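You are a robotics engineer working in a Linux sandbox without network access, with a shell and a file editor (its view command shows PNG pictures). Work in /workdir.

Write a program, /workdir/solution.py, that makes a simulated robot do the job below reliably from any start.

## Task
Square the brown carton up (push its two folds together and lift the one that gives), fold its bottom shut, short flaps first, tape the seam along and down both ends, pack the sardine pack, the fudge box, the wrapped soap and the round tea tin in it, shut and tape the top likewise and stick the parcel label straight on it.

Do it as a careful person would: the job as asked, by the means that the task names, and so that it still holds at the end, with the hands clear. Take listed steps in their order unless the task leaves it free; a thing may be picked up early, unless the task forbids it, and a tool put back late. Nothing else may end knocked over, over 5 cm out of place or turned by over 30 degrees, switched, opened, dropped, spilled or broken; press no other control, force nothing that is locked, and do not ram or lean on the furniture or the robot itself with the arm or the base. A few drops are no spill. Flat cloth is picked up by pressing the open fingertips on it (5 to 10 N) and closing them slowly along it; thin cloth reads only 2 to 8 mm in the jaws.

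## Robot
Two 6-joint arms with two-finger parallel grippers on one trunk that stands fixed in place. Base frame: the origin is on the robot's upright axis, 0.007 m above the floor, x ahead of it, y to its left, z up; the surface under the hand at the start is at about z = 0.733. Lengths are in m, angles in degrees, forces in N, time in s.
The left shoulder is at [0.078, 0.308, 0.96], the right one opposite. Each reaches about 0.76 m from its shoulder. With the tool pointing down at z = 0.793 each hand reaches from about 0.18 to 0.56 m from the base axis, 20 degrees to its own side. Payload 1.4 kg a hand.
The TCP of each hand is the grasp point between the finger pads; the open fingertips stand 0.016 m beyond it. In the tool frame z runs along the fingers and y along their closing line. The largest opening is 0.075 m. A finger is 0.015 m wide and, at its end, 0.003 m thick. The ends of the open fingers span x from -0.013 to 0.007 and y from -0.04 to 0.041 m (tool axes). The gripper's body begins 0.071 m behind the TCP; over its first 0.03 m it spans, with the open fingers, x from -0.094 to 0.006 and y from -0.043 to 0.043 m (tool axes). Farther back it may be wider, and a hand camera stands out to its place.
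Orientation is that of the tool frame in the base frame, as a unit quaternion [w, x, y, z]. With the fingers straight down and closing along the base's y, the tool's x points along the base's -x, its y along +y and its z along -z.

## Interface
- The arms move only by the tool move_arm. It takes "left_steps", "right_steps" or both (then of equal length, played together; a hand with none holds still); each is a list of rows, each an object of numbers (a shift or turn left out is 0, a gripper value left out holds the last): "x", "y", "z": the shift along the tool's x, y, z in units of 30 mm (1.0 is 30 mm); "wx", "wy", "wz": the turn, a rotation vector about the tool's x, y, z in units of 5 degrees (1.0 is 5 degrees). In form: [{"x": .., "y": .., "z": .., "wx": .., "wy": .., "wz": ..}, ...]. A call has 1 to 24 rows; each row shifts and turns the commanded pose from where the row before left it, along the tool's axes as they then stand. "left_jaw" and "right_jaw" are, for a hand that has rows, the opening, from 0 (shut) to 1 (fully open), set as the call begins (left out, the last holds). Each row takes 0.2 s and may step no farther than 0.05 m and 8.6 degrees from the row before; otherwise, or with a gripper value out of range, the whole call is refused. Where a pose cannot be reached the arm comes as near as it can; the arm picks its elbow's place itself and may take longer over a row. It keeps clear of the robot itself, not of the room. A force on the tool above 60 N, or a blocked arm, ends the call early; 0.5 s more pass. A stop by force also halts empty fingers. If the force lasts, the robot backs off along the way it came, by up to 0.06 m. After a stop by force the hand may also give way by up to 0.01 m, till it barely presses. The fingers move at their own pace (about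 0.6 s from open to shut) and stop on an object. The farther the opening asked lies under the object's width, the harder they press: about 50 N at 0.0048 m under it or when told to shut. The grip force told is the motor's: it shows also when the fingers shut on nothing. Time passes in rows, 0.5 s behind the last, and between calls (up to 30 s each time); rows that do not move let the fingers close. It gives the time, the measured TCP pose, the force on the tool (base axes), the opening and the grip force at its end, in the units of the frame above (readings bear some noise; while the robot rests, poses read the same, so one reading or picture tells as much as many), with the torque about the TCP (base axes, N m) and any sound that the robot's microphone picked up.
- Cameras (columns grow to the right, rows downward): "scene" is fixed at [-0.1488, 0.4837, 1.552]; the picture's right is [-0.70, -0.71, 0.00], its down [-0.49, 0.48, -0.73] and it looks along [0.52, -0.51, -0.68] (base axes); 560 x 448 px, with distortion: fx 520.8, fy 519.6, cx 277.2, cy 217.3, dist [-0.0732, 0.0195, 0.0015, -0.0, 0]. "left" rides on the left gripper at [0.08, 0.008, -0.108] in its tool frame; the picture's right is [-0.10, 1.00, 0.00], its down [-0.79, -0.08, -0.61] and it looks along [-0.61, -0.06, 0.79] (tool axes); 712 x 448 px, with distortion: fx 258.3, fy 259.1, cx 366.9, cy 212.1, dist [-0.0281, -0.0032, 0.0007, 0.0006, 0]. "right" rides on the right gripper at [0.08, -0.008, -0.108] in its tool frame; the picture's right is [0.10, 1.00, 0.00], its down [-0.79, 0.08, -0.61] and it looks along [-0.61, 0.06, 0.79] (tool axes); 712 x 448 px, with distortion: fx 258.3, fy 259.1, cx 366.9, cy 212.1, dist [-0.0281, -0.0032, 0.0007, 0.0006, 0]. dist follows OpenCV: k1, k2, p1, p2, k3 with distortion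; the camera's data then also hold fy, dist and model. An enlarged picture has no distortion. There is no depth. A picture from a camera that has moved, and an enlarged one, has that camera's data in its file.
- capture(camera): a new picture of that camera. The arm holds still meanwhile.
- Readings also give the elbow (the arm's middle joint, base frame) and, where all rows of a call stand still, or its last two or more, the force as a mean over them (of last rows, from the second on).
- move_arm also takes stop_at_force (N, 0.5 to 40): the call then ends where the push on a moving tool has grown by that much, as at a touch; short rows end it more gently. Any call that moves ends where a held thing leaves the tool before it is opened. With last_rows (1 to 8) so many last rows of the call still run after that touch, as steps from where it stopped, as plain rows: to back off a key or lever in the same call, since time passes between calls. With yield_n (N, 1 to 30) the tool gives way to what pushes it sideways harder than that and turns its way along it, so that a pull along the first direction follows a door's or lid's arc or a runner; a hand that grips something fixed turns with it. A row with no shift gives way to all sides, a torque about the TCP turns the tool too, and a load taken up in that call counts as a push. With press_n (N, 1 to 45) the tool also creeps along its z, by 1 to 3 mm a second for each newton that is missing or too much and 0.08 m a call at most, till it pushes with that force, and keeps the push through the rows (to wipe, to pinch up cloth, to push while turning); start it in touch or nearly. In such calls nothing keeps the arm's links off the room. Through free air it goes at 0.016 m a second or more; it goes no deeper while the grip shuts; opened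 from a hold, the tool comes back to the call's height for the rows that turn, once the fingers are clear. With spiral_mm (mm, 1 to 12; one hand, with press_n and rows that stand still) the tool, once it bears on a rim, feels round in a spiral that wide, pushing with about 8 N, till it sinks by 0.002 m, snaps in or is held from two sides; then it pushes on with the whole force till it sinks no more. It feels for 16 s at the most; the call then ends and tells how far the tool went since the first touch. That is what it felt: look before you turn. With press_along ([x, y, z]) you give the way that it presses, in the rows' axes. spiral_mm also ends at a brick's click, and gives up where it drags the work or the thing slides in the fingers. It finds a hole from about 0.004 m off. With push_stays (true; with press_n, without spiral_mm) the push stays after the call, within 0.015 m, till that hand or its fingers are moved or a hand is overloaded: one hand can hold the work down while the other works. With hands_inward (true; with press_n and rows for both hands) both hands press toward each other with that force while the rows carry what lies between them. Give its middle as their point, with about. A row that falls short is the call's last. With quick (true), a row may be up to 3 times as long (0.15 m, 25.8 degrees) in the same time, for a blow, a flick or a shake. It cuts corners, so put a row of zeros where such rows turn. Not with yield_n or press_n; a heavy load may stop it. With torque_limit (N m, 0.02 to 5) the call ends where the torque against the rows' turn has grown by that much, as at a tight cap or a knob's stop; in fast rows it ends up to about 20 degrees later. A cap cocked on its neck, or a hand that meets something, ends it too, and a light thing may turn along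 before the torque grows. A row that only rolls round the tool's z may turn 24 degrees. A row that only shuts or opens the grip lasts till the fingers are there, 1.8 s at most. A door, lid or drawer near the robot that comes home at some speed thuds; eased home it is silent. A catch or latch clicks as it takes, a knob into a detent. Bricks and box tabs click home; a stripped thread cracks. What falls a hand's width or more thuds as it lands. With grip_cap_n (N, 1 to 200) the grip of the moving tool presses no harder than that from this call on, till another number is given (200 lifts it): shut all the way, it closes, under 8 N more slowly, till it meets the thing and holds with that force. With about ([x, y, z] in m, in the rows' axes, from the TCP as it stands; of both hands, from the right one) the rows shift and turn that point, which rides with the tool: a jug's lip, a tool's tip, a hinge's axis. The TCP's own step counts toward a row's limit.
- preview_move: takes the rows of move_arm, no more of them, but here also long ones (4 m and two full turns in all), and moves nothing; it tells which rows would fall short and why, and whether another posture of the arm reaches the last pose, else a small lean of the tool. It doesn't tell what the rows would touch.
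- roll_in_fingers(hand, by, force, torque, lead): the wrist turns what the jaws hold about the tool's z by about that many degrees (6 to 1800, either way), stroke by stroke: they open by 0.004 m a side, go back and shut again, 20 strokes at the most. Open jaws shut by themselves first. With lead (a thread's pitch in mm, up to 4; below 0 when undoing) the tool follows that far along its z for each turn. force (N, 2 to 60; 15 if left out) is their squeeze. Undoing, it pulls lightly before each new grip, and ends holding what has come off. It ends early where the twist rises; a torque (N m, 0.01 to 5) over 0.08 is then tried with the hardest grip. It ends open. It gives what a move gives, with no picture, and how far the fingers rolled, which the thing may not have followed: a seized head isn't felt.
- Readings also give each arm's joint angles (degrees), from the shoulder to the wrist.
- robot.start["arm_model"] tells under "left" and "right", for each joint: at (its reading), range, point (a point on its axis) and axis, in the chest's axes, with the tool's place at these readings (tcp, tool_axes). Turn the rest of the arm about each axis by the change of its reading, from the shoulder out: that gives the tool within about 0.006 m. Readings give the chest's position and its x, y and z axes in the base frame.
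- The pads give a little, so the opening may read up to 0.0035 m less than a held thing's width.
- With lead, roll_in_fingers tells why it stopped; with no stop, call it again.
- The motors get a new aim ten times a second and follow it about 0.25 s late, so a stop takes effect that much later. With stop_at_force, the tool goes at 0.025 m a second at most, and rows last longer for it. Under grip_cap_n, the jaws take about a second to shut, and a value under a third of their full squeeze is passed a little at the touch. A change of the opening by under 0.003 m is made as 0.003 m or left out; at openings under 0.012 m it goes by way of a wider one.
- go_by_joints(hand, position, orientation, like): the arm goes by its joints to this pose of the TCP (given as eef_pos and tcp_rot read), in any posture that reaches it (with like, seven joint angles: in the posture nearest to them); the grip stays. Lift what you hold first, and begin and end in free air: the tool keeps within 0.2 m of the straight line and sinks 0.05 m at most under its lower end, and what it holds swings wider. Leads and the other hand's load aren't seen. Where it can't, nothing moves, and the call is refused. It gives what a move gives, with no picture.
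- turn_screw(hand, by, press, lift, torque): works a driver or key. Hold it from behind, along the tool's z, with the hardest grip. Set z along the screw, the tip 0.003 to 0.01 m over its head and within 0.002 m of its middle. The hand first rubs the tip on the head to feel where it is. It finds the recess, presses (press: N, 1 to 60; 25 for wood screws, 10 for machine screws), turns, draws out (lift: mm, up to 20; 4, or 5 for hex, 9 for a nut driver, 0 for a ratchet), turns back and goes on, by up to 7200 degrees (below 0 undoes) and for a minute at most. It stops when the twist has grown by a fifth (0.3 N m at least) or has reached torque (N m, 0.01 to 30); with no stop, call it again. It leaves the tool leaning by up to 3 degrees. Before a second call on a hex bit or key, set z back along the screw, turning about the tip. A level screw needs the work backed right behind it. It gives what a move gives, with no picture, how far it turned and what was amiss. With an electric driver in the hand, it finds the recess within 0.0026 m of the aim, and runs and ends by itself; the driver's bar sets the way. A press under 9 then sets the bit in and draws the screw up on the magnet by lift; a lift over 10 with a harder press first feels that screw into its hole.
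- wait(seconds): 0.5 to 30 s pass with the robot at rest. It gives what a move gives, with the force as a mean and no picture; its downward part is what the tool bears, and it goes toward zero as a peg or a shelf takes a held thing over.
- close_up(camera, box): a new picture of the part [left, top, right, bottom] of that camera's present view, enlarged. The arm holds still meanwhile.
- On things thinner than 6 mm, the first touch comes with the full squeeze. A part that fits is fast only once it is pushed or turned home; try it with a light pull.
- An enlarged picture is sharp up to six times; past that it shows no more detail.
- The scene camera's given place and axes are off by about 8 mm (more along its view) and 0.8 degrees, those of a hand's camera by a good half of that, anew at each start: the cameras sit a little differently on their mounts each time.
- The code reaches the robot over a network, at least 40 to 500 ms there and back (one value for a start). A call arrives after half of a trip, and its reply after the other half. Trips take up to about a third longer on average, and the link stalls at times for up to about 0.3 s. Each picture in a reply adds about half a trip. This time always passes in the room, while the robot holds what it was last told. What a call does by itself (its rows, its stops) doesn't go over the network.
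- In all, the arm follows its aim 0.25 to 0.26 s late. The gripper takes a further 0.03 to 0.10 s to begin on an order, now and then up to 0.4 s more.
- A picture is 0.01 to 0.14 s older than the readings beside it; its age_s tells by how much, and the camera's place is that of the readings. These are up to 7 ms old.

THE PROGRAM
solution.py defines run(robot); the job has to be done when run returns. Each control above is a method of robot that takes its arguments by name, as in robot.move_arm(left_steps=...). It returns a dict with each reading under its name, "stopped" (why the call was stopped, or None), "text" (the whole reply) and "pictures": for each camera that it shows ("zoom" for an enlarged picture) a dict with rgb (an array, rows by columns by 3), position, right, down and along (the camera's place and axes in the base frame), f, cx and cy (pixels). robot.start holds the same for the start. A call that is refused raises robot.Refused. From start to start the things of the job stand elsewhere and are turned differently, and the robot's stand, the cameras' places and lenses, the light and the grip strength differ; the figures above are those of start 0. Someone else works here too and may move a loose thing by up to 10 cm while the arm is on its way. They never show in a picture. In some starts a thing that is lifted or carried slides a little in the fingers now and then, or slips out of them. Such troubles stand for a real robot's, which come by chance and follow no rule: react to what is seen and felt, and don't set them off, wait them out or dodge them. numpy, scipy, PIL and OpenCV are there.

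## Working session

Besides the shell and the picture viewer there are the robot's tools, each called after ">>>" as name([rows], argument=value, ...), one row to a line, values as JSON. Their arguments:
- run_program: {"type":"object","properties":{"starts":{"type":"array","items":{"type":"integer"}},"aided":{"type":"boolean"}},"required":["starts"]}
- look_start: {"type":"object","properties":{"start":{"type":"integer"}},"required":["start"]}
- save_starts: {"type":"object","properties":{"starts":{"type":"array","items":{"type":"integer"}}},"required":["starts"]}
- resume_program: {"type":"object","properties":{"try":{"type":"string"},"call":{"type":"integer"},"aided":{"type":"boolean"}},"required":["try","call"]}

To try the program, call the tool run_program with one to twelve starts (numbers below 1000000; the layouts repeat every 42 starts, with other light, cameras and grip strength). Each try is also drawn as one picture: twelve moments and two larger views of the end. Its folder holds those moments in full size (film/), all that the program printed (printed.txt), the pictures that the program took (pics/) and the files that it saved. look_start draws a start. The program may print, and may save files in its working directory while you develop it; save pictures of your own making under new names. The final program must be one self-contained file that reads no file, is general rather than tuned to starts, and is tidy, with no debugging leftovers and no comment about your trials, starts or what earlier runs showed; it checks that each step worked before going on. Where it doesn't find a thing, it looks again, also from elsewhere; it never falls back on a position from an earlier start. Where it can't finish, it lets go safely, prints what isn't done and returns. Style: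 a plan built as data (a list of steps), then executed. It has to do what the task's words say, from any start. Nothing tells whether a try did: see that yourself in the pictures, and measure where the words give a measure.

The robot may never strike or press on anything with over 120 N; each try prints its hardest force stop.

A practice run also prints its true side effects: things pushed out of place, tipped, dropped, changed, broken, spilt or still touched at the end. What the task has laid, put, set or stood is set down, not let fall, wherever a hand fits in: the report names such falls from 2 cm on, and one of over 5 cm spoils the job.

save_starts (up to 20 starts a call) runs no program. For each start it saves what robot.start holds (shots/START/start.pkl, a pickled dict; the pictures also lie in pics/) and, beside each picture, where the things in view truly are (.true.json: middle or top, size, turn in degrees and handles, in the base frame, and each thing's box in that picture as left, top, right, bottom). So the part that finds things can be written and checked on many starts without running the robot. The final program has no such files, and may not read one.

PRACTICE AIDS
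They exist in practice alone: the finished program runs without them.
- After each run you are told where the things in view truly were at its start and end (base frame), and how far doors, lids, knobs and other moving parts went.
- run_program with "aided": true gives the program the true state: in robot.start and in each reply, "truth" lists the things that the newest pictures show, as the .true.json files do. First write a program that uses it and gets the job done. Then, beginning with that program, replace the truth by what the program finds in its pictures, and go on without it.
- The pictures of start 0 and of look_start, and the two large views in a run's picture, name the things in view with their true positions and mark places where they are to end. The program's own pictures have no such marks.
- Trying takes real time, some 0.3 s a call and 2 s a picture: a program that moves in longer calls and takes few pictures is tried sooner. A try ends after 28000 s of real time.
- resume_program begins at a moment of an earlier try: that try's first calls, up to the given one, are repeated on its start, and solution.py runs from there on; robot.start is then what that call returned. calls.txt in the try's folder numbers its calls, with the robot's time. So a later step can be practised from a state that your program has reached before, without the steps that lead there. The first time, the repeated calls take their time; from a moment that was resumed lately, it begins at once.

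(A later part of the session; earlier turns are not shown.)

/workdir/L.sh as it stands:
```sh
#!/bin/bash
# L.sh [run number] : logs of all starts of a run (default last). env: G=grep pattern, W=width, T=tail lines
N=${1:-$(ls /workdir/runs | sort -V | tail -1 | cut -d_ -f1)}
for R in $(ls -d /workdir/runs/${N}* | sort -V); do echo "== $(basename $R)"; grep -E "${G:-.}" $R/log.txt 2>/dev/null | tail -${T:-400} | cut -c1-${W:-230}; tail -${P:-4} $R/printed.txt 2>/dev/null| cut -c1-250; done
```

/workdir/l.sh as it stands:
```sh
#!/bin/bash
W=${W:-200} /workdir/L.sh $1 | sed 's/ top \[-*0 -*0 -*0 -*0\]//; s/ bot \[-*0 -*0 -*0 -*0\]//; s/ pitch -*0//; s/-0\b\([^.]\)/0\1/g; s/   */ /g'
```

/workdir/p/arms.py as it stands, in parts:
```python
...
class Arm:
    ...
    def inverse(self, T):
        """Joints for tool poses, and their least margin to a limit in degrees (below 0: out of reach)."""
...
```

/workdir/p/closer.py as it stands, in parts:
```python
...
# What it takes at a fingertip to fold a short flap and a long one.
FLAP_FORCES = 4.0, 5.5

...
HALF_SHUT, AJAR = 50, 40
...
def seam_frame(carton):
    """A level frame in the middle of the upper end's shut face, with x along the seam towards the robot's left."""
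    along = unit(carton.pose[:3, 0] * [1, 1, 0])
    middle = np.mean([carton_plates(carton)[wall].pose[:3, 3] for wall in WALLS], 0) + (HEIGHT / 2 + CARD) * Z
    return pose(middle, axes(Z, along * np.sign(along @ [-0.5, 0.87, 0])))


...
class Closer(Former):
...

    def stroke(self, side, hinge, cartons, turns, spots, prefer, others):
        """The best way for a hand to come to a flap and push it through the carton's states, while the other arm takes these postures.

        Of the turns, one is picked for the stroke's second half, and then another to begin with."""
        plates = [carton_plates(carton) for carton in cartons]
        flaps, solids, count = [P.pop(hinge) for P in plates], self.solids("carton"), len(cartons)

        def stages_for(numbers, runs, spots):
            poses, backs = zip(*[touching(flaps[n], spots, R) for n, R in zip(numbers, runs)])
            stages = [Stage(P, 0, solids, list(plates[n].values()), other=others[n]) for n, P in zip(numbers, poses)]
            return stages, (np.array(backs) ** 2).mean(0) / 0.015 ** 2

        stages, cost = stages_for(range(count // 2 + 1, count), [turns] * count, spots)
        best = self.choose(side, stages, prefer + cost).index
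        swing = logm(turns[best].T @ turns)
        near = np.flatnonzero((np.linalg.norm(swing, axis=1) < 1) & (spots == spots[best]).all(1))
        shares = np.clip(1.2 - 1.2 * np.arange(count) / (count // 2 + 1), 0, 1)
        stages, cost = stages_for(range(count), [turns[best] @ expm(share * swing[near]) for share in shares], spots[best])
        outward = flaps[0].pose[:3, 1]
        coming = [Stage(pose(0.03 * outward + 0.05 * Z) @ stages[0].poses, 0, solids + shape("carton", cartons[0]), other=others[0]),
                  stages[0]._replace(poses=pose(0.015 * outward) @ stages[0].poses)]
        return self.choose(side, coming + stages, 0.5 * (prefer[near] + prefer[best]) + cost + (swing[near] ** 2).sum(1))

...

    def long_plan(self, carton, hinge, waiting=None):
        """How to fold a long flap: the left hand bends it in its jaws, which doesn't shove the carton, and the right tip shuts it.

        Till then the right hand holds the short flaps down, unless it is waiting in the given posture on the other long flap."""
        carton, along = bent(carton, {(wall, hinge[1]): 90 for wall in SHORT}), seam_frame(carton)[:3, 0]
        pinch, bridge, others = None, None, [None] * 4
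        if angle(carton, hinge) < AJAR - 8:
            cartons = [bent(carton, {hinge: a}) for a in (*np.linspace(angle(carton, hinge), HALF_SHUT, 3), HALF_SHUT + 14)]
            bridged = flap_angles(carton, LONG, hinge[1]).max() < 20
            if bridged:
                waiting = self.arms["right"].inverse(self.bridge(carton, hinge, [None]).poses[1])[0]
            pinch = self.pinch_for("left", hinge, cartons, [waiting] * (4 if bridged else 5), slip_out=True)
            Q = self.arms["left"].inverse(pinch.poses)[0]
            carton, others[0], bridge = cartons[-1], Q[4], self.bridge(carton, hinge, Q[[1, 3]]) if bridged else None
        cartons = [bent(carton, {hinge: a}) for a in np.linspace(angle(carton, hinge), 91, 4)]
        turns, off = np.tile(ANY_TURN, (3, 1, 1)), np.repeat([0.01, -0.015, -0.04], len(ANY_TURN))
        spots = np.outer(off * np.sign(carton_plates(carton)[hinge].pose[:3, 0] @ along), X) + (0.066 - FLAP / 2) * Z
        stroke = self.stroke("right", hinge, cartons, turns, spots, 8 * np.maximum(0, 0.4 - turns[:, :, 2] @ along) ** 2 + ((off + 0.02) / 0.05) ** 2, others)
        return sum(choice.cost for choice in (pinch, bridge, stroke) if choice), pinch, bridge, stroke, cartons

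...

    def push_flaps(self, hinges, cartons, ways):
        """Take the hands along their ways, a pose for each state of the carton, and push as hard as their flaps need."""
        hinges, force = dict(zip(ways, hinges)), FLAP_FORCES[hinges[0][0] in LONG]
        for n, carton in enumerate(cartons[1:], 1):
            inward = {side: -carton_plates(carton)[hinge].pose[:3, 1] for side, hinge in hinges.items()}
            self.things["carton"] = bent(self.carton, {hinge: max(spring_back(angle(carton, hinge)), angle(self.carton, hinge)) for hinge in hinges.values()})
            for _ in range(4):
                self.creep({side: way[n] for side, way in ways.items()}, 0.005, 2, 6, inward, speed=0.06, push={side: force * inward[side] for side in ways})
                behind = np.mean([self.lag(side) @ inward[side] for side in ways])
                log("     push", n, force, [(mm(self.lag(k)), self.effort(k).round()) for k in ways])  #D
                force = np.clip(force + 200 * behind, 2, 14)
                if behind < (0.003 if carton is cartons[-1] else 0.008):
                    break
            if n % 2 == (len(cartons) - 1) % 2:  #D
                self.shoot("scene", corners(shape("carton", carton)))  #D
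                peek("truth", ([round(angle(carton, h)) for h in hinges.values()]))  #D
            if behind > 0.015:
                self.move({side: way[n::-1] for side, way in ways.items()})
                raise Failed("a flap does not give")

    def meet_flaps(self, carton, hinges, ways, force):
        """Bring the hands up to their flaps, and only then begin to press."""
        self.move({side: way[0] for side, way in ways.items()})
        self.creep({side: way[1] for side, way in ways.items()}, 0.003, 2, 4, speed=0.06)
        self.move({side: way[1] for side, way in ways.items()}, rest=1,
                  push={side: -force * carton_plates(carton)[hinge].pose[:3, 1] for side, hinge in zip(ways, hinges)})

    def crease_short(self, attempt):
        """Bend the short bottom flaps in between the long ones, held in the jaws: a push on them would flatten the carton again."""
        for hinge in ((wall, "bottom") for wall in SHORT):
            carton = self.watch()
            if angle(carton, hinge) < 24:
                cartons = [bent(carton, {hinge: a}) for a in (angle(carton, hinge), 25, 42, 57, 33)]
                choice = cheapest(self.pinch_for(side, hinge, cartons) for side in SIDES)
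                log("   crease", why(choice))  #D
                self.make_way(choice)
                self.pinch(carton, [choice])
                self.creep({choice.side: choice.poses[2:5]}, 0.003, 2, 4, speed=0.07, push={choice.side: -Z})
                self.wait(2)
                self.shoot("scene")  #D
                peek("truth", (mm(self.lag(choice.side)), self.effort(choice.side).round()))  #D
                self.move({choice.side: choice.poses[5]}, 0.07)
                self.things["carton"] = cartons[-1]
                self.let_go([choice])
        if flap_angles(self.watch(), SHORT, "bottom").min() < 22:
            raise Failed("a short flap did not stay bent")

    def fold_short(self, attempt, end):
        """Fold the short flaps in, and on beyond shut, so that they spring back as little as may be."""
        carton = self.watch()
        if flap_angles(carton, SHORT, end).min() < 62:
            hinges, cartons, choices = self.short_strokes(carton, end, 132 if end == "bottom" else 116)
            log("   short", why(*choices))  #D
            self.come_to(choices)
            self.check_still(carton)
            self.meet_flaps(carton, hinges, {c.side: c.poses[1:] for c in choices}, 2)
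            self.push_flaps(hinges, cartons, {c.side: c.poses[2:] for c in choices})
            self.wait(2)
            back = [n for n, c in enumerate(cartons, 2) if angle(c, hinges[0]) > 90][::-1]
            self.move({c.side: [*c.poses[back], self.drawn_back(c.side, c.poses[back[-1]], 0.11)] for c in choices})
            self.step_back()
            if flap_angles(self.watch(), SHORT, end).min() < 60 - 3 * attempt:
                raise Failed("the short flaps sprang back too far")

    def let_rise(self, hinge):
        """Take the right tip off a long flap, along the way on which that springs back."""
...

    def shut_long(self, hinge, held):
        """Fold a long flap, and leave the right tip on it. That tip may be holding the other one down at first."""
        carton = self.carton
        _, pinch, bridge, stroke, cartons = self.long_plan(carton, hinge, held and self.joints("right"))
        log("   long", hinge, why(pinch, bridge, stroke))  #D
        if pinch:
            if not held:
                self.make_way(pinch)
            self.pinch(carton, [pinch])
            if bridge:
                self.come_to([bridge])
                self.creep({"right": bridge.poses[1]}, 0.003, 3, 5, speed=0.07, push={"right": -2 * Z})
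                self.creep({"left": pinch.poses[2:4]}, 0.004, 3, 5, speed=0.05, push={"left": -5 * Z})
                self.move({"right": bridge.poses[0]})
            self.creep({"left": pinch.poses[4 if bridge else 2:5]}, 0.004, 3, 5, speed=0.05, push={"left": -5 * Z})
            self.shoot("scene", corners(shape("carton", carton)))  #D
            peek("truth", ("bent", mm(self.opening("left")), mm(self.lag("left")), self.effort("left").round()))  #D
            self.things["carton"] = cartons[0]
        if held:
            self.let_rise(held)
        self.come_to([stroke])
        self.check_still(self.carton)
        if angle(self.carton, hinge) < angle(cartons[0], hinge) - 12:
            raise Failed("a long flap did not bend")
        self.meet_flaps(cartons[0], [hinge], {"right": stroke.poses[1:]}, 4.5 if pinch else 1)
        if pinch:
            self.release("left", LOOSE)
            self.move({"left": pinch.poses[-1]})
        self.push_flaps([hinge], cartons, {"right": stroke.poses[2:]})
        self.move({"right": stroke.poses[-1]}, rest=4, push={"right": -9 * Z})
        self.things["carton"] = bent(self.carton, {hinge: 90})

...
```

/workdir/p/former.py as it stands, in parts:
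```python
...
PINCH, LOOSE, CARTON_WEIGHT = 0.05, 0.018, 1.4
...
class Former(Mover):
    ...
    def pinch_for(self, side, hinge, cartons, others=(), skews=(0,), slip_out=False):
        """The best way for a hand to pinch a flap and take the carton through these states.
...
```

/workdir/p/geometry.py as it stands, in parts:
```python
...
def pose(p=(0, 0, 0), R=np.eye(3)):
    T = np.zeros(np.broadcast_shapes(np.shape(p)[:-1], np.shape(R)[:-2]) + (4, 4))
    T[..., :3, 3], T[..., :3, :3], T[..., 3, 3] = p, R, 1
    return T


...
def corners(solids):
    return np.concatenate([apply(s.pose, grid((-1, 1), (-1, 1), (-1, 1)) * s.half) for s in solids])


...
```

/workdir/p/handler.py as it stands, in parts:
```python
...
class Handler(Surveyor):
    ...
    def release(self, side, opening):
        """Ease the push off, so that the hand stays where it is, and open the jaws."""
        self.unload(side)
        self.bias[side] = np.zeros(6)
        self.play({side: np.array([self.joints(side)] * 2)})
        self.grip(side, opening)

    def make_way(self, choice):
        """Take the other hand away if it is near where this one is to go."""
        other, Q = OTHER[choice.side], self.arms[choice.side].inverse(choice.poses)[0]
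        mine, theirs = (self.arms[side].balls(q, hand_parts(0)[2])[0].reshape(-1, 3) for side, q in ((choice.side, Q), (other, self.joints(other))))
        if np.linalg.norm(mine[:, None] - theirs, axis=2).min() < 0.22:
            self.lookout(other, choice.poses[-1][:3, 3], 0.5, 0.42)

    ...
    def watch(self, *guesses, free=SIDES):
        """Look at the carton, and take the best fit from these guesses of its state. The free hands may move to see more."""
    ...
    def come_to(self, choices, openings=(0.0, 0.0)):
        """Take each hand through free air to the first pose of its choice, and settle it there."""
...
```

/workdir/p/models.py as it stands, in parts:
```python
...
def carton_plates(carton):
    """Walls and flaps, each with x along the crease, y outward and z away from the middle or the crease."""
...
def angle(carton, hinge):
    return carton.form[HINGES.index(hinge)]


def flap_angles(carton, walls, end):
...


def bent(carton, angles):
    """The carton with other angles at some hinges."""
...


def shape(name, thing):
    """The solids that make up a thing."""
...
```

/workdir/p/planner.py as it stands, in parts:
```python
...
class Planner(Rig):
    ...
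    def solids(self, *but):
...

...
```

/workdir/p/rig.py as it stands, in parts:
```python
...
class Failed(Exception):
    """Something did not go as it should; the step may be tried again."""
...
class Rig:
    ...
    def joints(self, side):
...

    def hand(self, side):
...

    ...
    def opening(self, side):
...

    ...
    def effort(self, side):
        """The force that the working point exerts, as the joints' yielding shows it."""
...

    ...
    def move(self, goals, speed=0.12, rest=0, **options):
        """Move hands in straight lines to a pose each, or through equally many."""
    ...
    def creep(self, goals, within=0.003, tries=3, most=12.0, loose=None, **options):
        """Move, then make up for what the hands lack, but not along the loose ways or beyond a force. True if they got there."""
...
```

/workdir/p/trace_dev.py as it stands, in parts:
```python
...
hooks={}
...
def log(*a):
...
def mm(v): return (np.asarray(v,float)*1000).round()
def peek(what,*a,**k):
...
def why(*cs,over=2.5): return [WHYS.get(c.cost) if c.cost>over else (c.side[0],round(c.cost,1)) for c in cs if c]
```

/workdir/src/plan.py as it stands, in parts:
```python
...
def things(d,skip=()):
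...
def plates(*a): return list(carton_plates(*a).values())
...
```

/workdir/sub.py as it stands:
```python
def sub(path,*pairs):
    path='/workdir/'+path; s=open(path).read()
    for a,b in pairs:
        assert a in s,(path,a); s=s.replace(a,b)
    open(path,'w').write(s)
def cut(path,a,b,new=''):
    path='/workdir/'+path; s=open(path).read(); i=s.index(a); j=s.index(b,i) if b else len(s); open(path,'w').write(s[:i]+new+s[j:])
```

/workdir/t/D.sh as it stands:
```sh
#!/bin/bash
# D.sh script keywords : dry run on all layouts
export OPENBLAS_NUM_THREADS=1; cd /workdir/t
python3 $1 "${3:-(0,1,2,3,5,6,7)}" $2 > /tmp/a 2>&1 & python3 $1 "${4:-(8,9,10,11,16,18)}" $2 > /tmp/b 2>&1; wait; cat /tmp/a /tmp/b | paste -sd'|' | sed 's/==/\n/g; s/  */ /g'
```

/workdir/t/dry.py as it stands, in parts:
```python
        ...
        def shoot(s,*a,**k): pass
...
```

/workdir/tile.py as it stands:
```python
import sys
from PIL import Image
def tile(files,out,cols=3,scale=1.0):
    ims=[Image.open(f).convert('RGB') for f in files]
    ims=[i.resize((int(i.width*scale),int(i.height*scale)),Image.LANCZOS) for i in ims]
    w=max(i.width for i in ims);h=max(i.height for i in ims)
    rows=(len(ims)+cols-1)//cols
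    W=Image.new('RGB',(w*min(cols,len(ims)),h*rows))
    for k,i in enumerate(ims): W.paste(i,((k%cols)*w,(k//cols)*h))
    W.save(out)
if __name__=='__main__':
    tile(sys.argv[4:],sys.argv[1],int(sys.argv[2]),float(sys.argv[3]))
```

```bash
cd /workdir; python3 - <<'E'
from sub import *
cut('p/closer.py','    def long_plan(','    def push_flaps(','''    def long_bend(self, carton, hinge, waiting=None):
        """How the left hand bends a long flap in its jaws, which doesn't shove the carton as a push would; and the carton then.

        The right hand holds the short flaps down, unless it is waiting in the given posture on the other long flap."""
        carton = bent(carton, {(wall, hinge[1]): 90 for wall in SHORT})
        if angle(carton, hinge) > AJAR - 8:
            return [], carton
        cartons = [bent(carton, {hinge: a}) for a in (*np.linspace(angle(carton, hinge), HALF_SHUT, 3), HALF_SHUT + 14)]
        if flap_angles(carton, LONG, hinge[1]).max() > 20:
            return [self.pinch_for("left", hinge, cartons, [waiting] * 5, slip_out=True)], cartons[-1]
        waiting = self.arms["right"].inverse(self.bridge(carton, hinge, [None]).poses[1])[0]
        pinch = self.pinch_for("left", hinge, cartons, [waiting] * 4, slip_out=True)
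        return [pinch, self.bridge(carton, hinge, self.arms["left"].inverse(pinch.poses[[1, 3]])[0])], cartons[-1]

    def long_stroke(self, carton, hinge, other=None):
        """The right tip's way to shut a bent long flap, leaving room for the other one to follow; and the carton's states."""
        cartons, along = [bent(carton, {hinge: a}) for a in np.linspace(angle(carton, hinge), 91, 4)], seam_frame(carton)[:3, 0]
        turns, off = np.tile(ANY_TURN, (3, 1, 1)), np.repeat([0.01, -0.015, -0.04], len(ANY_TURN))
        spots = np.outer(off * np.sign(carton_plates(carton)[hinge].pose[:3, 0] @ along), X) + (0.064 - FLAP / 2) * Z
        prefer, facing = 8 * np.maximum(0, 0.4 - turns[:, :, 2] @ along) ** 2 + ((off + 0.02) / 0.05) ** 2, (LONG[hinge[0] == LONG[0]], hinge[1])
        swept = [carton_plates(bent(carton, {facing: a}))[facing] for a in (35, 55, 75) if a > angle(carton, facing)]
        return self.stroke("right", hinge, cartons, turns, spots, prefer, [other, None, None, None], swept), cartons

    def long_cost(self, carton, hinges):
        """What it costs to fold the long flaps in this order. One that is bent already should come first."""
        cost, waiting = max(0, angle(carton, hinges[1]) - angle(carton, hinges[0]) - 5) / 2, None
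        for hinge in hinges:
            choices, carton = self.long_bend(carton, hinge, waiting)
            stroke, (*_, carton) = self.long_stroke(carton, hinge)
            cost, waiting = cost + sum(choice.cost for choice in choices + [stroke]), self.arms["right"].inverse(stroke.poses[-1])[0]
        return cost

''')
cut('p/closer.py','    def shut_long(','        self.push_flaps([hinge], cartons','''    def shut_long(self, hinge, held):
        """Fold a long flap, and leave the right tip on it. That tip may be holding the other one down at first."""
        carton = self.carton
        choices, after = self.long_bend(carton, hinge, held and self.joints("right"))
        log("   long", hinge, why(*choices))  #D
        if choices:
            pinch = choices[0]
            if not held:
                self.make_way(pinch)
            self.pinch(carton, [pinch])
            for bridge in choices[1:]:
                self.come_to([bridge])
                self.creep({"right": bridge.poses[1]}, 0.003, 3, 5, speed=0.07, push={"right": -2 * Z})
                self.creep({"left": pinch.poses[2:4]}, 0.004, 2, 5, speed=0.05, push={"left": -5 * Z})
                self.move({"right": bridge.poses[0]})
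            self.creep({"left": pinch.poses[2 * len(choices):5]}, 0.004, 2, 5, speed=0.05, push={"left": -5 * Z})
            self.shoot("scene", corners(shape("carton", carton)))  #D
            peek("truth", ("bent", mm(self.opening("left")), mm(self.lag("left")), self.effort("left").round()))  #D
            self.things["carton"] = after
        if held:
            self.let_rise(held)
        if angle(self.watch(free=()), hinge) < angle(after, hinge) - 14:
            raise Failed("a long flap did not bend")
        stroke, cartons = self.long_stroke(self.carton, hinge, self.joints("left"))
        self.come_to([stroke])
        self.meet_flaps(cartons[0], [hinge], {"right": stroke.poses[1:]}, 4 if choices else 1)
        if choices:
            self.release("left", LOOSE)
            self.move({"left": self.hand("left") @ inv(pinch.poses[-2]) @ pinch.poses[-1]})
''')
sub('p/closer.py',("turns, spots, prefer, others):","turns, spots, prefer, others, swept=()):"),
('''        flaps, solids, count = [P.pop(hinge) for P in plates], self.solids("carton"), len(cartons)
''','''        flaps, solids, count = [P.pop(hinge) for P in plates], self.solids("carton"), len(cartons)
        plates[-1].update(enumerate(swept))
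'''))
E
t/D.sh d2.py long "(0,5)" "(7,11)" | cut -c1-100
```

```text
 0|[ 390. -195.] 116| long (back bottom) ((l 1.5) (right 3.03 margin 10 lack [0 0.7 0 0.7] q [-0 14 
 5|[ 450. -215.] 116| long (back bottom) ((l 1.5) (right 4.48 margin 4 lack [0 0.8 0 0.8] q [-3 26 -
 7|[ 430. -215.] 120| long (back bottom) ((l 1.5) (right 4.65 margin 3 lack [0 0.8 0 0.8] q [-3 24 -
 11|[ 430. -195.] 112| long (back bottom) ((l 1.5) (right 2.81 margin 12 lack [0 0.7 0 0.7] q [-0 20
```

>>> resume_program(try="065_start3", call=277, aided=true)

```text
start 3: the program ran to its end; ended at 522 s after 69 calls; force stops 0; side effects: gift fudge broken; gift carton back bottom is still touched; gift carton front bottom is still touched; picture: runs/068_start3/film.png
truly, at the start (base frame, m): brown carton middle [0.308, -0.283, 0.743], turned -82.0 degrees; sardine pack middle [0.36, 0.131, 0.754], turned 136.0 degrees; brown carton inside top [0.264, -0.289, 0.83], turned -82.0 degrees; fudge box middle [0.373, -0.08, 0.759], turned -121.0 degrees; wrapped soap middle [0.287, -0.016, 0.755], turned 72.0 degrees; round tea tin middle [0.508, 0.089, 0.76], turned -80.0 degrees; parcel label middle [0.537, -0.078, 0.816], turned -112.0 degrees; brown carton left bottom flap middle [0.214, -0.26, 0.75], turned to 0.0 degrees (shut 90.0, open 0.0); brown carton front bottom flap middle [0.215, -0.295, 0.743], turned to 0.0 degrees (shut 90.0, open 0.0); brown carton left wall middle [0.303, -0.248, 0.75], turned to 2.0 degrees (shut 90.0, open 0.0); brown carton back bottom flap middle [0.238, -0.464, 0.753], turned to 0.0 degrees (shut 90.0, open 0.0); brown carton left top flap middle [0.392, -0.236, 0.75], turned to 0.0 degrees (shut 90.0, open 0.0); brown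 carton back wall middle [0.331, -0.451, 0.753], turned to 178.0 degrees (shut 90.0, open 0.0); brown carton front top flap middle [0.401, -0.27, 0.743], turned to 0.0 degrees (shut 90.0, open 0.0); brown carton right bottom flap middle [0.247, -0.498, 0.746], turned to -0.0 degrees (shut 90.0, open 0.0); brown carton right wall middle [0.336, -0.486, 0.746], turned to 2.0 degrees (shut 90.0, open 0.0)
truly, at the end (base frame, m): brown carton middle [0.225, -0.233, 0.877], turned -63.0 degrees; sardine pack middle [0.36, 0.131, 0.754], turned 136.0 degrees; brown carton inside top [0.301, -0.195, 0.926], turned -63.0 degrees; fudge box middle [0.348, 0.049, 0.759], turned -44.0 degrees; wrapped soap middle [0.277, -0.002, 0.755], turned 135.0 degrees; round tea tin middle [0.508, 0.089, 0.76], turned -80.0 degrees; parcel label middle [0.537, -0.078, 0.816], turned -112.0 degrees; brown carton left bottom flap middle [0.266, -0.125, 0.929], turned to 88.0 degrees (shut 90.0, open 0.0); brown carton back bottom flap middle [0.352, -0.171, 0.966], turned to 42.0 degrees (shut 90.0, open 0.0); brown carton back wall middle [0.381, -0.156, 0.885], turned to 90.4 degrees (shut 90.0, open 0.0); brown carton right bottom flap middle [0.337, -0.266, 0.93], turned to 87.7 degrees (shut 90.0, open 0.0); brown carton left wall middle [0.249, -0.085, 0.881], turned to 89.6 degrees (shut 90.0, open 0.0); brown carton right wall middle [0.358, -0.303, 0.881], turned to 89.6 degrees (shut 90.0, open 0.0); brown carton front bottom flap middle [0.255, -0.218, 0.953], turned to 57.9 degrees (shut 90.0, open 0.0); brown carton back top flap middle [0.386, -0.154, 0.791], turned to -1.3 degrees (shut 90.0, open 0.0); brown carton left top flap middle [0.253, -0.084, 0.791], turned to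 1.3 degrees (shut 90.0, open 0.0)
truly, parts that move: brown carton left bottom flap turns from 90 (shut) to 0 (open) degrees: 0 at the start, 0 to 93.3 on the way, 88 at the end; brown carton front bottom flap turns from 90 (shut) to 0 (open) degrees: 0 at the start, -1.6 to 90.3 on the way, 57.9 at the end; brown carton left wall turns from 90 (shut) to 0 (open) degrees: 2 at the start, 2 to 89.7 on the way, 89.6 at the end; brown carton back bottom flap turns from 90 (shut) to 0 (open) degrees: 0 at the start, -3.4 to 64.5 on the way, 42 at the end; brown carton left top flap turns from 90 (shut) to 0 (open) degrees: 0 at the start, 0 to 1.4 on the way, 1.3 at the end; brown carton back wall turns from 90 (shut) to 0 (open) degrees: 178 at the start, 90.3 to 178 on the way, 90.4 at the end; brown carton front top flap turns from 90 (shut) to 0 (open) degrees: 0 at the start, -0.7 to 1.1 on the way, 1.1 at the end; brown carton right bottom flap turns from 90 (shut) to 0 (open) degrees: -0 at the start, -0 to 103.4 on the way, 87.7 at the end
```

```bash
cd /workdir; T=120 ./l.sh
```

```text
== 068_start3
277 begin 06:13:42 (/workdir/runs/065_start3/ck0277.pkl 1.4)
280 seen carton 0.84/0.84 591 [390 -197 134] yaw 119 roll -180 c 88 top [1 2 0 -1] bot [93 -2 74 -1] ERR [0 -1 -2] -0.5 [0 0 2 0 0 0 0 -1 0]
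280 long (front bottom) ((l 1.3) (right 4.69 margin 9 lack [0 0.9 0 0.9] q [3 24 -10 79 46 69]))
287 seen carton 0.85/0.85 364 [391 -195 135] yaw 119 roll -180 c 88 top [2 2 0 -1] bot [95 -2 75 -2] ERR [1 1 -1] -0.5 [0 0 1 0 0 1 -1 1 0]
300 (bent 2 [-2 -2 -3] [0 -1 -5]) TRUE [391 -195 137] yaw 119 roll 180 pitch -1 c 88 top [1 2 0 1] bot [89 -1 87 63]
303 seen carton 0.89/0.89 267 [391 -196 135] yaw 118 roll -179 pitch -1 c 88 top [1 2 0 0] bot [93 -1 88 62] ERR [0 -1 -2] -0.6 [0 0 0 0 0 4 0 1 -1]
313 push 1 5.5 (([-1 1 2] [2 1 -5]))
314 (72) TRUE [392 -192 136] yaw 119 roll 180 c 88 top [1 2 0 0] bot [89 -1 88 73]
315 push 2 5.13 (([-1 1 1] [1 0 -5]))
316 push 3 4.88 (([-1 1 0] [0 0 -5]))
317 (91) TRUE [393 -191 136] yaw 119 roll 180 c 88 top [1 2 0 0] bot [90 -1 90 90]
318 long (back bottom) ((l 0.9))
323 seen carton 0.88/0.88 291 [393 -193 135] yaw 119 roll -180 c 88 top [2 2 0 0] bot [90 -1 89 90] ERR [1 -1 -1] -0.5 [0 0 0 0 0 0 0 -1 0]
330 (bent 3 [-4 -3 2] [-4 1 -4]) TRUE [391 -190 136] yaw 120 roll 180 c 88 top [1 2 0 1] bot [90 64 90 90]
336 seen carton 0.84/0.84 235 [387 -195 135] yaw 119 roll 180 c 88 top [2 2 0 3] bot [88 62 90 74] ERR [3 -1 -1] -0.1 [0 1 2 0 2 -1 -2 1 -4]
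346 call move_arm stopped in row 1 (left hand): the held thing left the tool; the commanded pose is now the measured one ()
346 FAILED fold_long stopped in row 1 (left hand): the held thing left the tool; the commanded pose is now the measured one
```

```bash
cd /workdir; tail -12 runs/068_start3/calls.txt | cut -c1-150; ls runs/068_start3/film; python3 tile.py v/a.png 3 0.9 $(ls runs/068_start3/film/* | tail -6)
```

```text
335 507.8 s capture
336 508.1 s close_up
337 511.1 s move_arm
338 512.1 s move_arm
339 513.3 s move_arm
340 514.4 s move_arm
341 515.5 s move_arm
342 516.5 s move_arm
343 518.0 s move_arm
344 519.4 s move_arm
345 520.3 s move_arm
346 521.8 s move_arm
00_432s.png
01_432s.png
02_454s.png
03_454s.png
04_454s.png
05_479s.png
06_479s.png
07_506s.png
08_506s.png
09_506s.png
10_522s.png
11_522s.png
```

View /workdir/v/a.png

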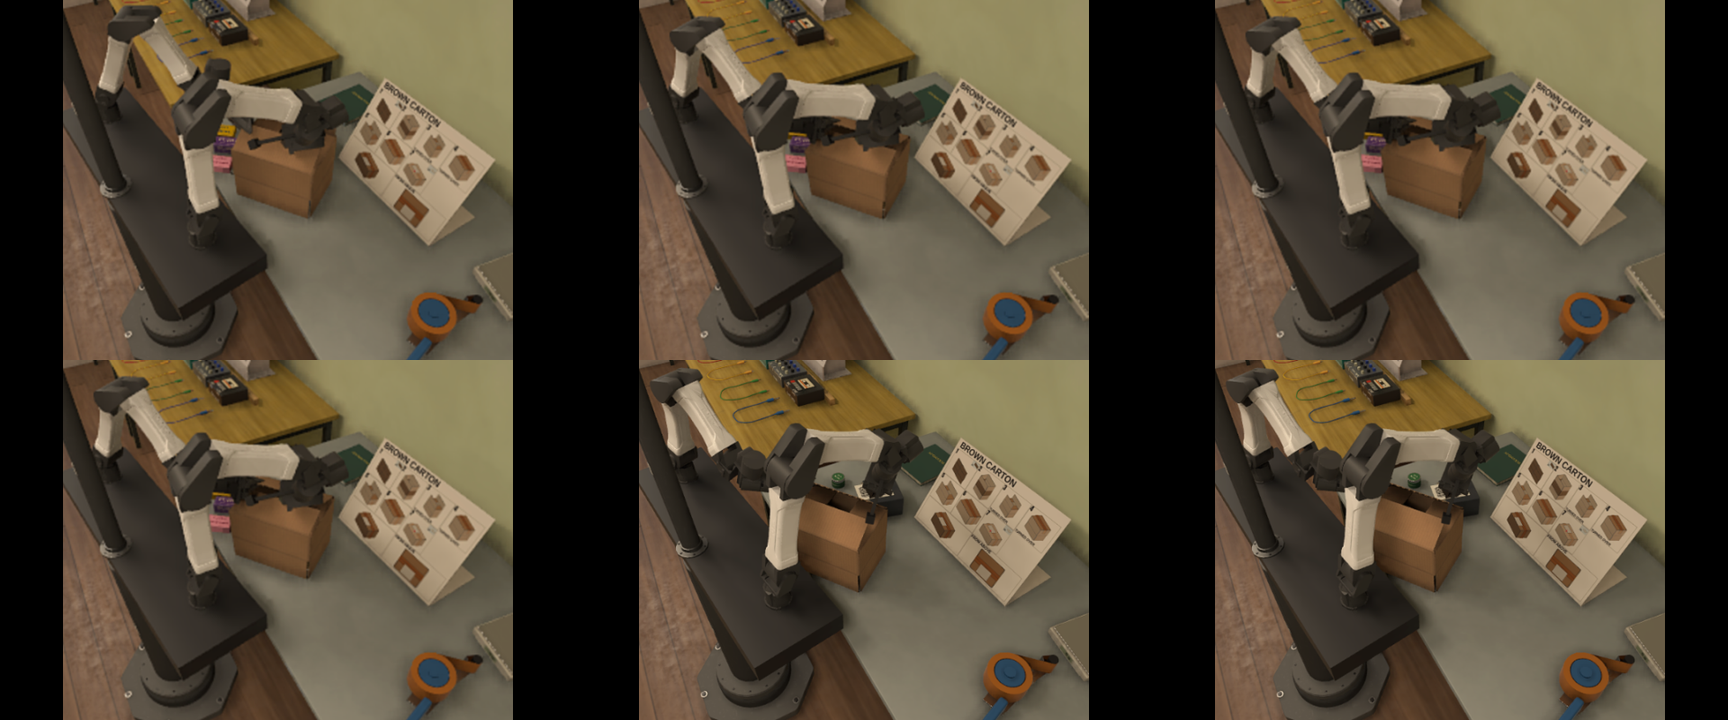

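```bash
cd /workdir
python3 - <<'E'
from sub import *
sub('p/closer.py',("HALF_SHUT + 14)]","HALF_SHUT + 21)]"),
('''        self.meet_flaps(cartons[0], [hinge], {"right": stroke.poses[1:]}, 4 if choices else 1)
        if choices:
''','''        self.move({"right": stroke.poses[1]})
        self.creep({"right": stroke.poses[2]}, 0.003, 2, 4, speed=0.06)
        if choices:
            self.move({"right": stroke.poses[2]}, rest=1, push={"right": -7 * Z})
'''),('''            self.meet_flaps(carton, hinges, {c.side: c.poses[1:] for c in choices}, 2)
''','''            self.move({c.side: c.poses[1] for c in choices})
            self.creep({c.side: c.poses[2] for c in choices}, 0.003, 2, 4, speed=0.06)
'''),("np.linspace(angle(carton, hinge), 91, 4)]","np.linspace(angle(carton, hinge), 91, 3)]"),("[other, None, None, None]","[other, None, None]"),
("FLAP_FORCES = 4.0, 5.5","FLAP_FORCES = 3.5, 6.5"))
cut('p/closer.py','    def meet_flaps(','    def crease_short(','')
E
t/D.sh d2.py long "(0,5)" "(7,11)" | sed 's/ q \[[^]]*\]//g'
```

```text
 0|[ 390. -195.] 116| long (back bottom) ((l 2.2) (right 3.03 margin 10 lack [0 0.7 0 0.7]))| long (front bottom) ((l 1.4))| long (back top) ((left 2.96 margin 8 lack [0 0 0 0 0.5 0]) (right 4.03 margin 33 lack [0 1 0 1]))| long (front top) ((l 1.9))|
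 5|[ 450. -215.] 116| long (back bottom) ((l 2.2) (right 4.48 margin 4 lack [0 0.8 0 0.8]))| long (front bottom) ((l 1.4))| long (front top) ((left 3.28 margin 5 lack [0 0 0 0 0.5 0]) (right 2.61 margin 17 lack [0 0.8 0 0.8]))| long (back top) ((l 1.4))|
 7|[ 430. -215.] 120| long (back bottom) ((l 2.2) (right 4.65 margin 3 lack [0 0.8 0 0.8]))| long (front bottom) ((l 1.4))| long (back top) ((left 2.51 margin 12 lack [0 0 0 0 0.5 0]) (right 3.93 margin 19 lack [0 0.9 0 0.9]))| long (front top) ((l 1.5))|
 11|[ 430. -195.] 112| long (back bottom) ((l 2.2) (right 2.81 margin 12 lack [0 0.7 0 0.7]))| long (front bottom) ((l 1.5))| long (back top) ((l 2.2) (right 3.78 margin 34 lack [0 0.9 0 0.9]))| long (front top) ((l 1.9))
```

>>> resume_program(try="065_start3", call=277, aided=true)

```text
start 3: the program ran to its end; ended at 636 s after 159 calls; force stops 0; side effects: gift soap on the floor; gift fudge broken; gift carton back bottom is still touched; gift gun is still touched; picture: runs/069_start3/film.png
truly, at the start (base frame, m): brown carton middle [0.308, -0.283, 0.743], turned -82.0 degrees; sardine pack middle [0.36, 0.131, 0.754], turned 136.0 degrees; brown carton inside top [0.264, -0.289, 0.83], turned -82.0 degrees; fudge box middle [0.373, -0.08, 0.759], turned -121.0 degrees; wrapped soap middle [0.287, -0.016, 0.755], turned 72.0 degrees; round tea tin middle [0.508, 0.089, 0.76], turned -80.0 degrees; parcel label middle [0.537, -0.078, 0.816], turned -112.0 degrees; brown carton left bottom flap middle [0.214, -0.26, 0.75], turned to 0.0 degrees (shut 90.0, open 0.0); brown carton front bottom flap middle [0.215, -0.295, 0.743], turned to 0.0 degrees (shut 90.0, open 0.0); brown carton left wall middle [0.303, -0.248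, 0.75], turned to 2.0 degrees (shut 90.0, open 0.0); brown carton back bottom flap middle [0.238, -0.464, 0.753], turned to 0.0 degrees (shut 90.0, open 0.0); brown carton left top flap middle [0.392, -0.236, 0.75], turned to 0.0 degrees (shut 90.0, open 0.0); brown carton back wall middle [0.331, -0.451, 0.753], turned to 178.0 degrees (shut 90.0, open 0.0); brown carton front top flap middle [0.401, -0.27, 0.743], turned to 0.0 degrees (shut 90.0, open 0.0); brown carton right bottom flap middle [0.247, -0.498, 0.746], turned to -0.0 degrees (shut 90.0, open 0.0); brown carton right wall middle [0.336, -0.486, 0.746], turned to 2.0 degrees (shut 90.0, open 0.0)
truly, at the end (base frame, m): brown carton middle [0.24, -0.064, 0.878], turned -66.0 degrees; brown carton inside top [0.319, -0.029, 0.922], turned -66.0 degrees; fudge box middle [0.284, 0.154, 0.759], turned -47.0 degrees; parcel label middle [0.537, -0.078, 0.816], turned -112.0 degrees; brown carton back bottom flap middle [0.362, -0.017, 0.928], turned to 90.0 degrees (shut 90.0, open 0.0); blue tape gun middle [0.414, -0.244, 1.036], turned 127.0 degrees; brown carton right bottom flap middle [0.354, -0.103, 0.925], turned to 89.7 degrees (shut 90.0, open 0.0); brown carton back wall middle [0.401, 0.001, 0.878], turned to 92.3 degrees (shut 90.0, open 0.0); brown carton right wall middle [0.371, -0.143, 0.878], turned to 87.7 degrees (shut 90.0, open 0.0); brown carton front bottom flap middle [0.28, -0.046, 0.928], turned to 90.0 degrees (shut 90.0, open 0.0); brown carton back top flap middle [0.401, 0.001, 0.784], turned to 0.8 degrees (shut 90.0, open 0.0); brown carton right top flap middle [0.37, -0.143, 0.788], turned to 0.1 degrees (shut 90.0, open 0.0); label feeder middle [0.561, -0.087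, 0.779], turned -112.0 degrees; brown carton front top flap middle [0.24, -0.064, 0.784], turned to -0.1 degrees (shut 90.0, open 0.0); carton leaflet middle [0.693, -0.417, 0.874], turned -94.0 degrees
truly, parts that move: brown carton left bottom flap turns from 90 (shut) to 0 (open) degrees: 0 at the start, 0 to 93.3 on the way, 89.7 at the end; brown carton front bottom flap turns from 90 (shut) to 0 (open) degrees: 0 at the start, -3.6 to 90.3 on the way, 90 at the end; brown carton left wall turns from 90 (shut) to 0 (open) degrees: 2 at the start, 2 to 92.1 on the way, 87.7 at the end; brown carton back bottom flap turns from 90 (shut) to 0 (open) degrees: 0 at the start, -1.4 to 90.3 on the way, 90 at the end; brown carton left top flap turns from 90 (shut) to 0 (open) degrees: 0 at the start, 0 to 1.4 on the way, 1.1 at the end; brown carton back wall turns from 90 (shut) to 0 (open) degrees: 178 at the start, 87.9 to 178 on the way, 92.3 at the end; brown carton front top flap turns from 90 (shut) to 0 (open) degrees: 0 at the start, -0.7 to 1.6 on the way, -0.1 at the end; brown carton right bottom flap turns from 90 (shut) to 0 (open) degrees: -0 at the start, -0 to 102.2 on the way, 89.7 at the end
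```

```bash
cd /workdir; T=120 ./l.sh
```

```text
== 069_start3
277 begin 06:16:33 (/workdir/runs/065_start3/ck0277.pkl 1.4)
280 seen carton 0.83/0.83 590 [390 -197 134] yaw 119 roll -180 c 88 top [1 2 0 -1] bot [93 -2 74 -1] ERR [0 -1 -2] -0.5 [0 0 2 0 0 0 0 -1 0]
280 long (back bottom) ((left 2.51 margin 23 lack [0 0 0 0.1 0.5 0] q [-39 8 15 -1 -21 6]) (right 3.71 margin 8 lack [0 0.8 0 0.8] q [-1 15 3 80 45 70]))
285 seen carton 0.85/0.85 436 [392 -197 134] yaw 119 roll -180 c 88 top [2 2 0 -1] bot [95 -2 75 -2] ERR [2 -1 -2] -0.6 [0 0 0 0 0 2 0 1 0]
298 (bent 3 [0 0 -1] [0 0 -4]) TRUE [389 -195 136] yaw 119 roll 180 c 88 top [1 1 0 0] bot [88 70 89 -3]
301 seen carton 0.85/0.85 227 [389 -197 135] yaw 119 roll -180 c 88 top [2 2 0 -1] bot [87 69 88 -3] ERR [0 -1 -1] -0.3 [0 0 1 0 0 -1 -1 -1 0]
311 push 1 6.5 (([2 -1 4] [-1 -2 -3]))
312 push 2 5.63 (([2 -3 -1] [1 -1 -4]))
313 (91) TRUE [384 -199 136] yaw 120 roll -180 c 88 top [1 0 0 0] bot [90 90 90 -1]
314 long (front bottom) ((l 1.2))
319 seen carton 0.84/0.84 275 [387 -200 135] yaw 119 roll -180 c 88 top [1 1 0 1] bot [89 90 89 -2] ERR [3 -1 -1] -0.6 [0 0 0 0 -1 -1 0 -1 0]
325 (bent 2 [-1 2 -2] [0 1 -4]) TRUE [388 -198 136] yaw 118 roll -180 c 88 top [1 1 0 2] bot [90 90 90 70]
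331 seen carton 0.71/0.71 282 [389 -197 136] yaw 118 roll -179 c 88 top [1 3 0 -1] bot [88 50 90 73] ERR [1 0 0] -0.5 [0 0 3 0 -2 -2 -31 0 3]
341 push 1 6.5 (([2 -1 5] [1 -1 -5]))
342 push 2 5.44 (([1 -1 1] [1 -1 -5]))
343 (91) TRUE [393 -194 136] yaw 114 roll 180 c 92 top [1 1 0 0] bot [90 53 90 90]
352 seen carton 0.82/0.82 546 [398 -191 135] yaw 115 roll -180 c 90 top [2 2 0 0] bot [87 53 88 49] ERR [0 -2 -1] -0.4 [0 0 1 0 0 0 0 0 -1]
352 STEP 7 fold_long | sim 537 wall 133 cpu 6
352 pick tape gun ((right 2.64 margin 6 lack [0 0] q [-72 67 -51 62 17 99]))
357 seen tape gun 0.76/0.76 134 [518 -820 28] 8 ERR [-2 -7 0] -0.8 []
362 gripped 22 22 57.7
366 held tape gun 0.587 114 [2 0 0] [1 -1 1] (ERR [-1 -5 4] roller [-1 -6 4])
369 seen carton 0.84/0.84 336 [397 -192 136] yaw 115 roll -180 c 90 top [2 1 0 1] bot [87 52 87 50] ERR [0 -4 0] -0.2 [0 0 0 0 1 0 -1 0 0]
369 tape ((r 0) (l 0.2) (l 1.1))
378 held tape gun 0.587 167 [3 -1 1] [0 0 0] (ERR [2 -2 0] roller [2 -4 0])
381 seen carton 0.89/0.89 198 [400 -189 136] yaw 115 roll -180 c 90 top [2 1 0 0] bot [87 53 85 49] ERR [3 -1 0] -0.3 [0 0 0 0 0 -1 0 -2 -2]
381 tape ((r 0) (l 0.1) (l 1.3))
387 held tape gun 0.578 169 [0 -1 1] [0 0 0] (ERR [3 -2 -1] roller [2 -2 -1])
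389 strain left:(149 27) 8
392 seen carton 0.83/0.83 177 [399 -185 127] yaw 116 roll -180 pitch 1 c 90 top [2 1 -1 -1] bot [90 88 90 89] ERR [0 4 -8] 0 [0 0 0 -1 -1 0 -2 0 -1]
394 roll [-176 -40] [-175 -1 -41] [0 1 0] 
396 roll [-164 -50] [-165 -2 -51] [0 1 0] 
397 roll [-153 -60] [-149 -1 -59] [-1 1 1] 
398 roll [-141 -70] [-143 -3 -68] [0 1 0] 
399 roll [-137 -70] [-137 -2 -67] [5 0 -1] 
400 roll [-137 -54] [-137 -2 -55] [5 1 0] 
401 roll [-137 -38] [-138 -1 -38] [5 1 0] rip
402 roll [-137 -21] [-138 0 -22] [5 0 0] rip
403 roll [-137 -5] [-137 -2 -5] [5 1 0] rip
404 roll [-137 -3] [-141 -1 -1] [2 0 0] 
406 roll [-133 9] [-130 -2 14] [1 1 -1] 
408 roll [-123 13] [-140 8 -12] [1 0 -3] rip
410 roll [-106 13] [-139 4 -17] [3 -1 -2] 
412 roll [-90 13] [-138 -1 -21] [5 1 -1] rip
414 roll [-73 13] [-138 -5 -18] [6 1 0] 
416 roll [-57 13] [-135 -8 -14] [8 1 0] 
418 roll [-40 13] [-134 -10 -7] [9 1 0] rip
420 roll [-23 13] [-126 -14 -3] [9 0 0] 
422 roll [-7 13] [-121 -16 3] [10 -1 -2] 
424 roll [10 13] [-113 -18 1] [11 1 0] 
430 strain left:(137 26) 5
433 seen carton 0.49/0.49 127 [300 -111 126] yaw 34 roll -179 pitch 1 c 90 top [2 1 -1 -1] bot [87 88 90 89] ERR [-19 -82 -10] -80.3 [2 1 1 -1 0 -3 -2 0 -1]
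436 seen carton 0.50/0.50 130 [301 -109 125] yaw 35 roll -179 c 90 top [2 1 -1 -1] bot [89 130 89 89] ERR [-18 -80 -11] -79.5 [2 1 1 -1 -1 0 40 0 -1]
436 FAILED tape the right arm cannot go that way
```

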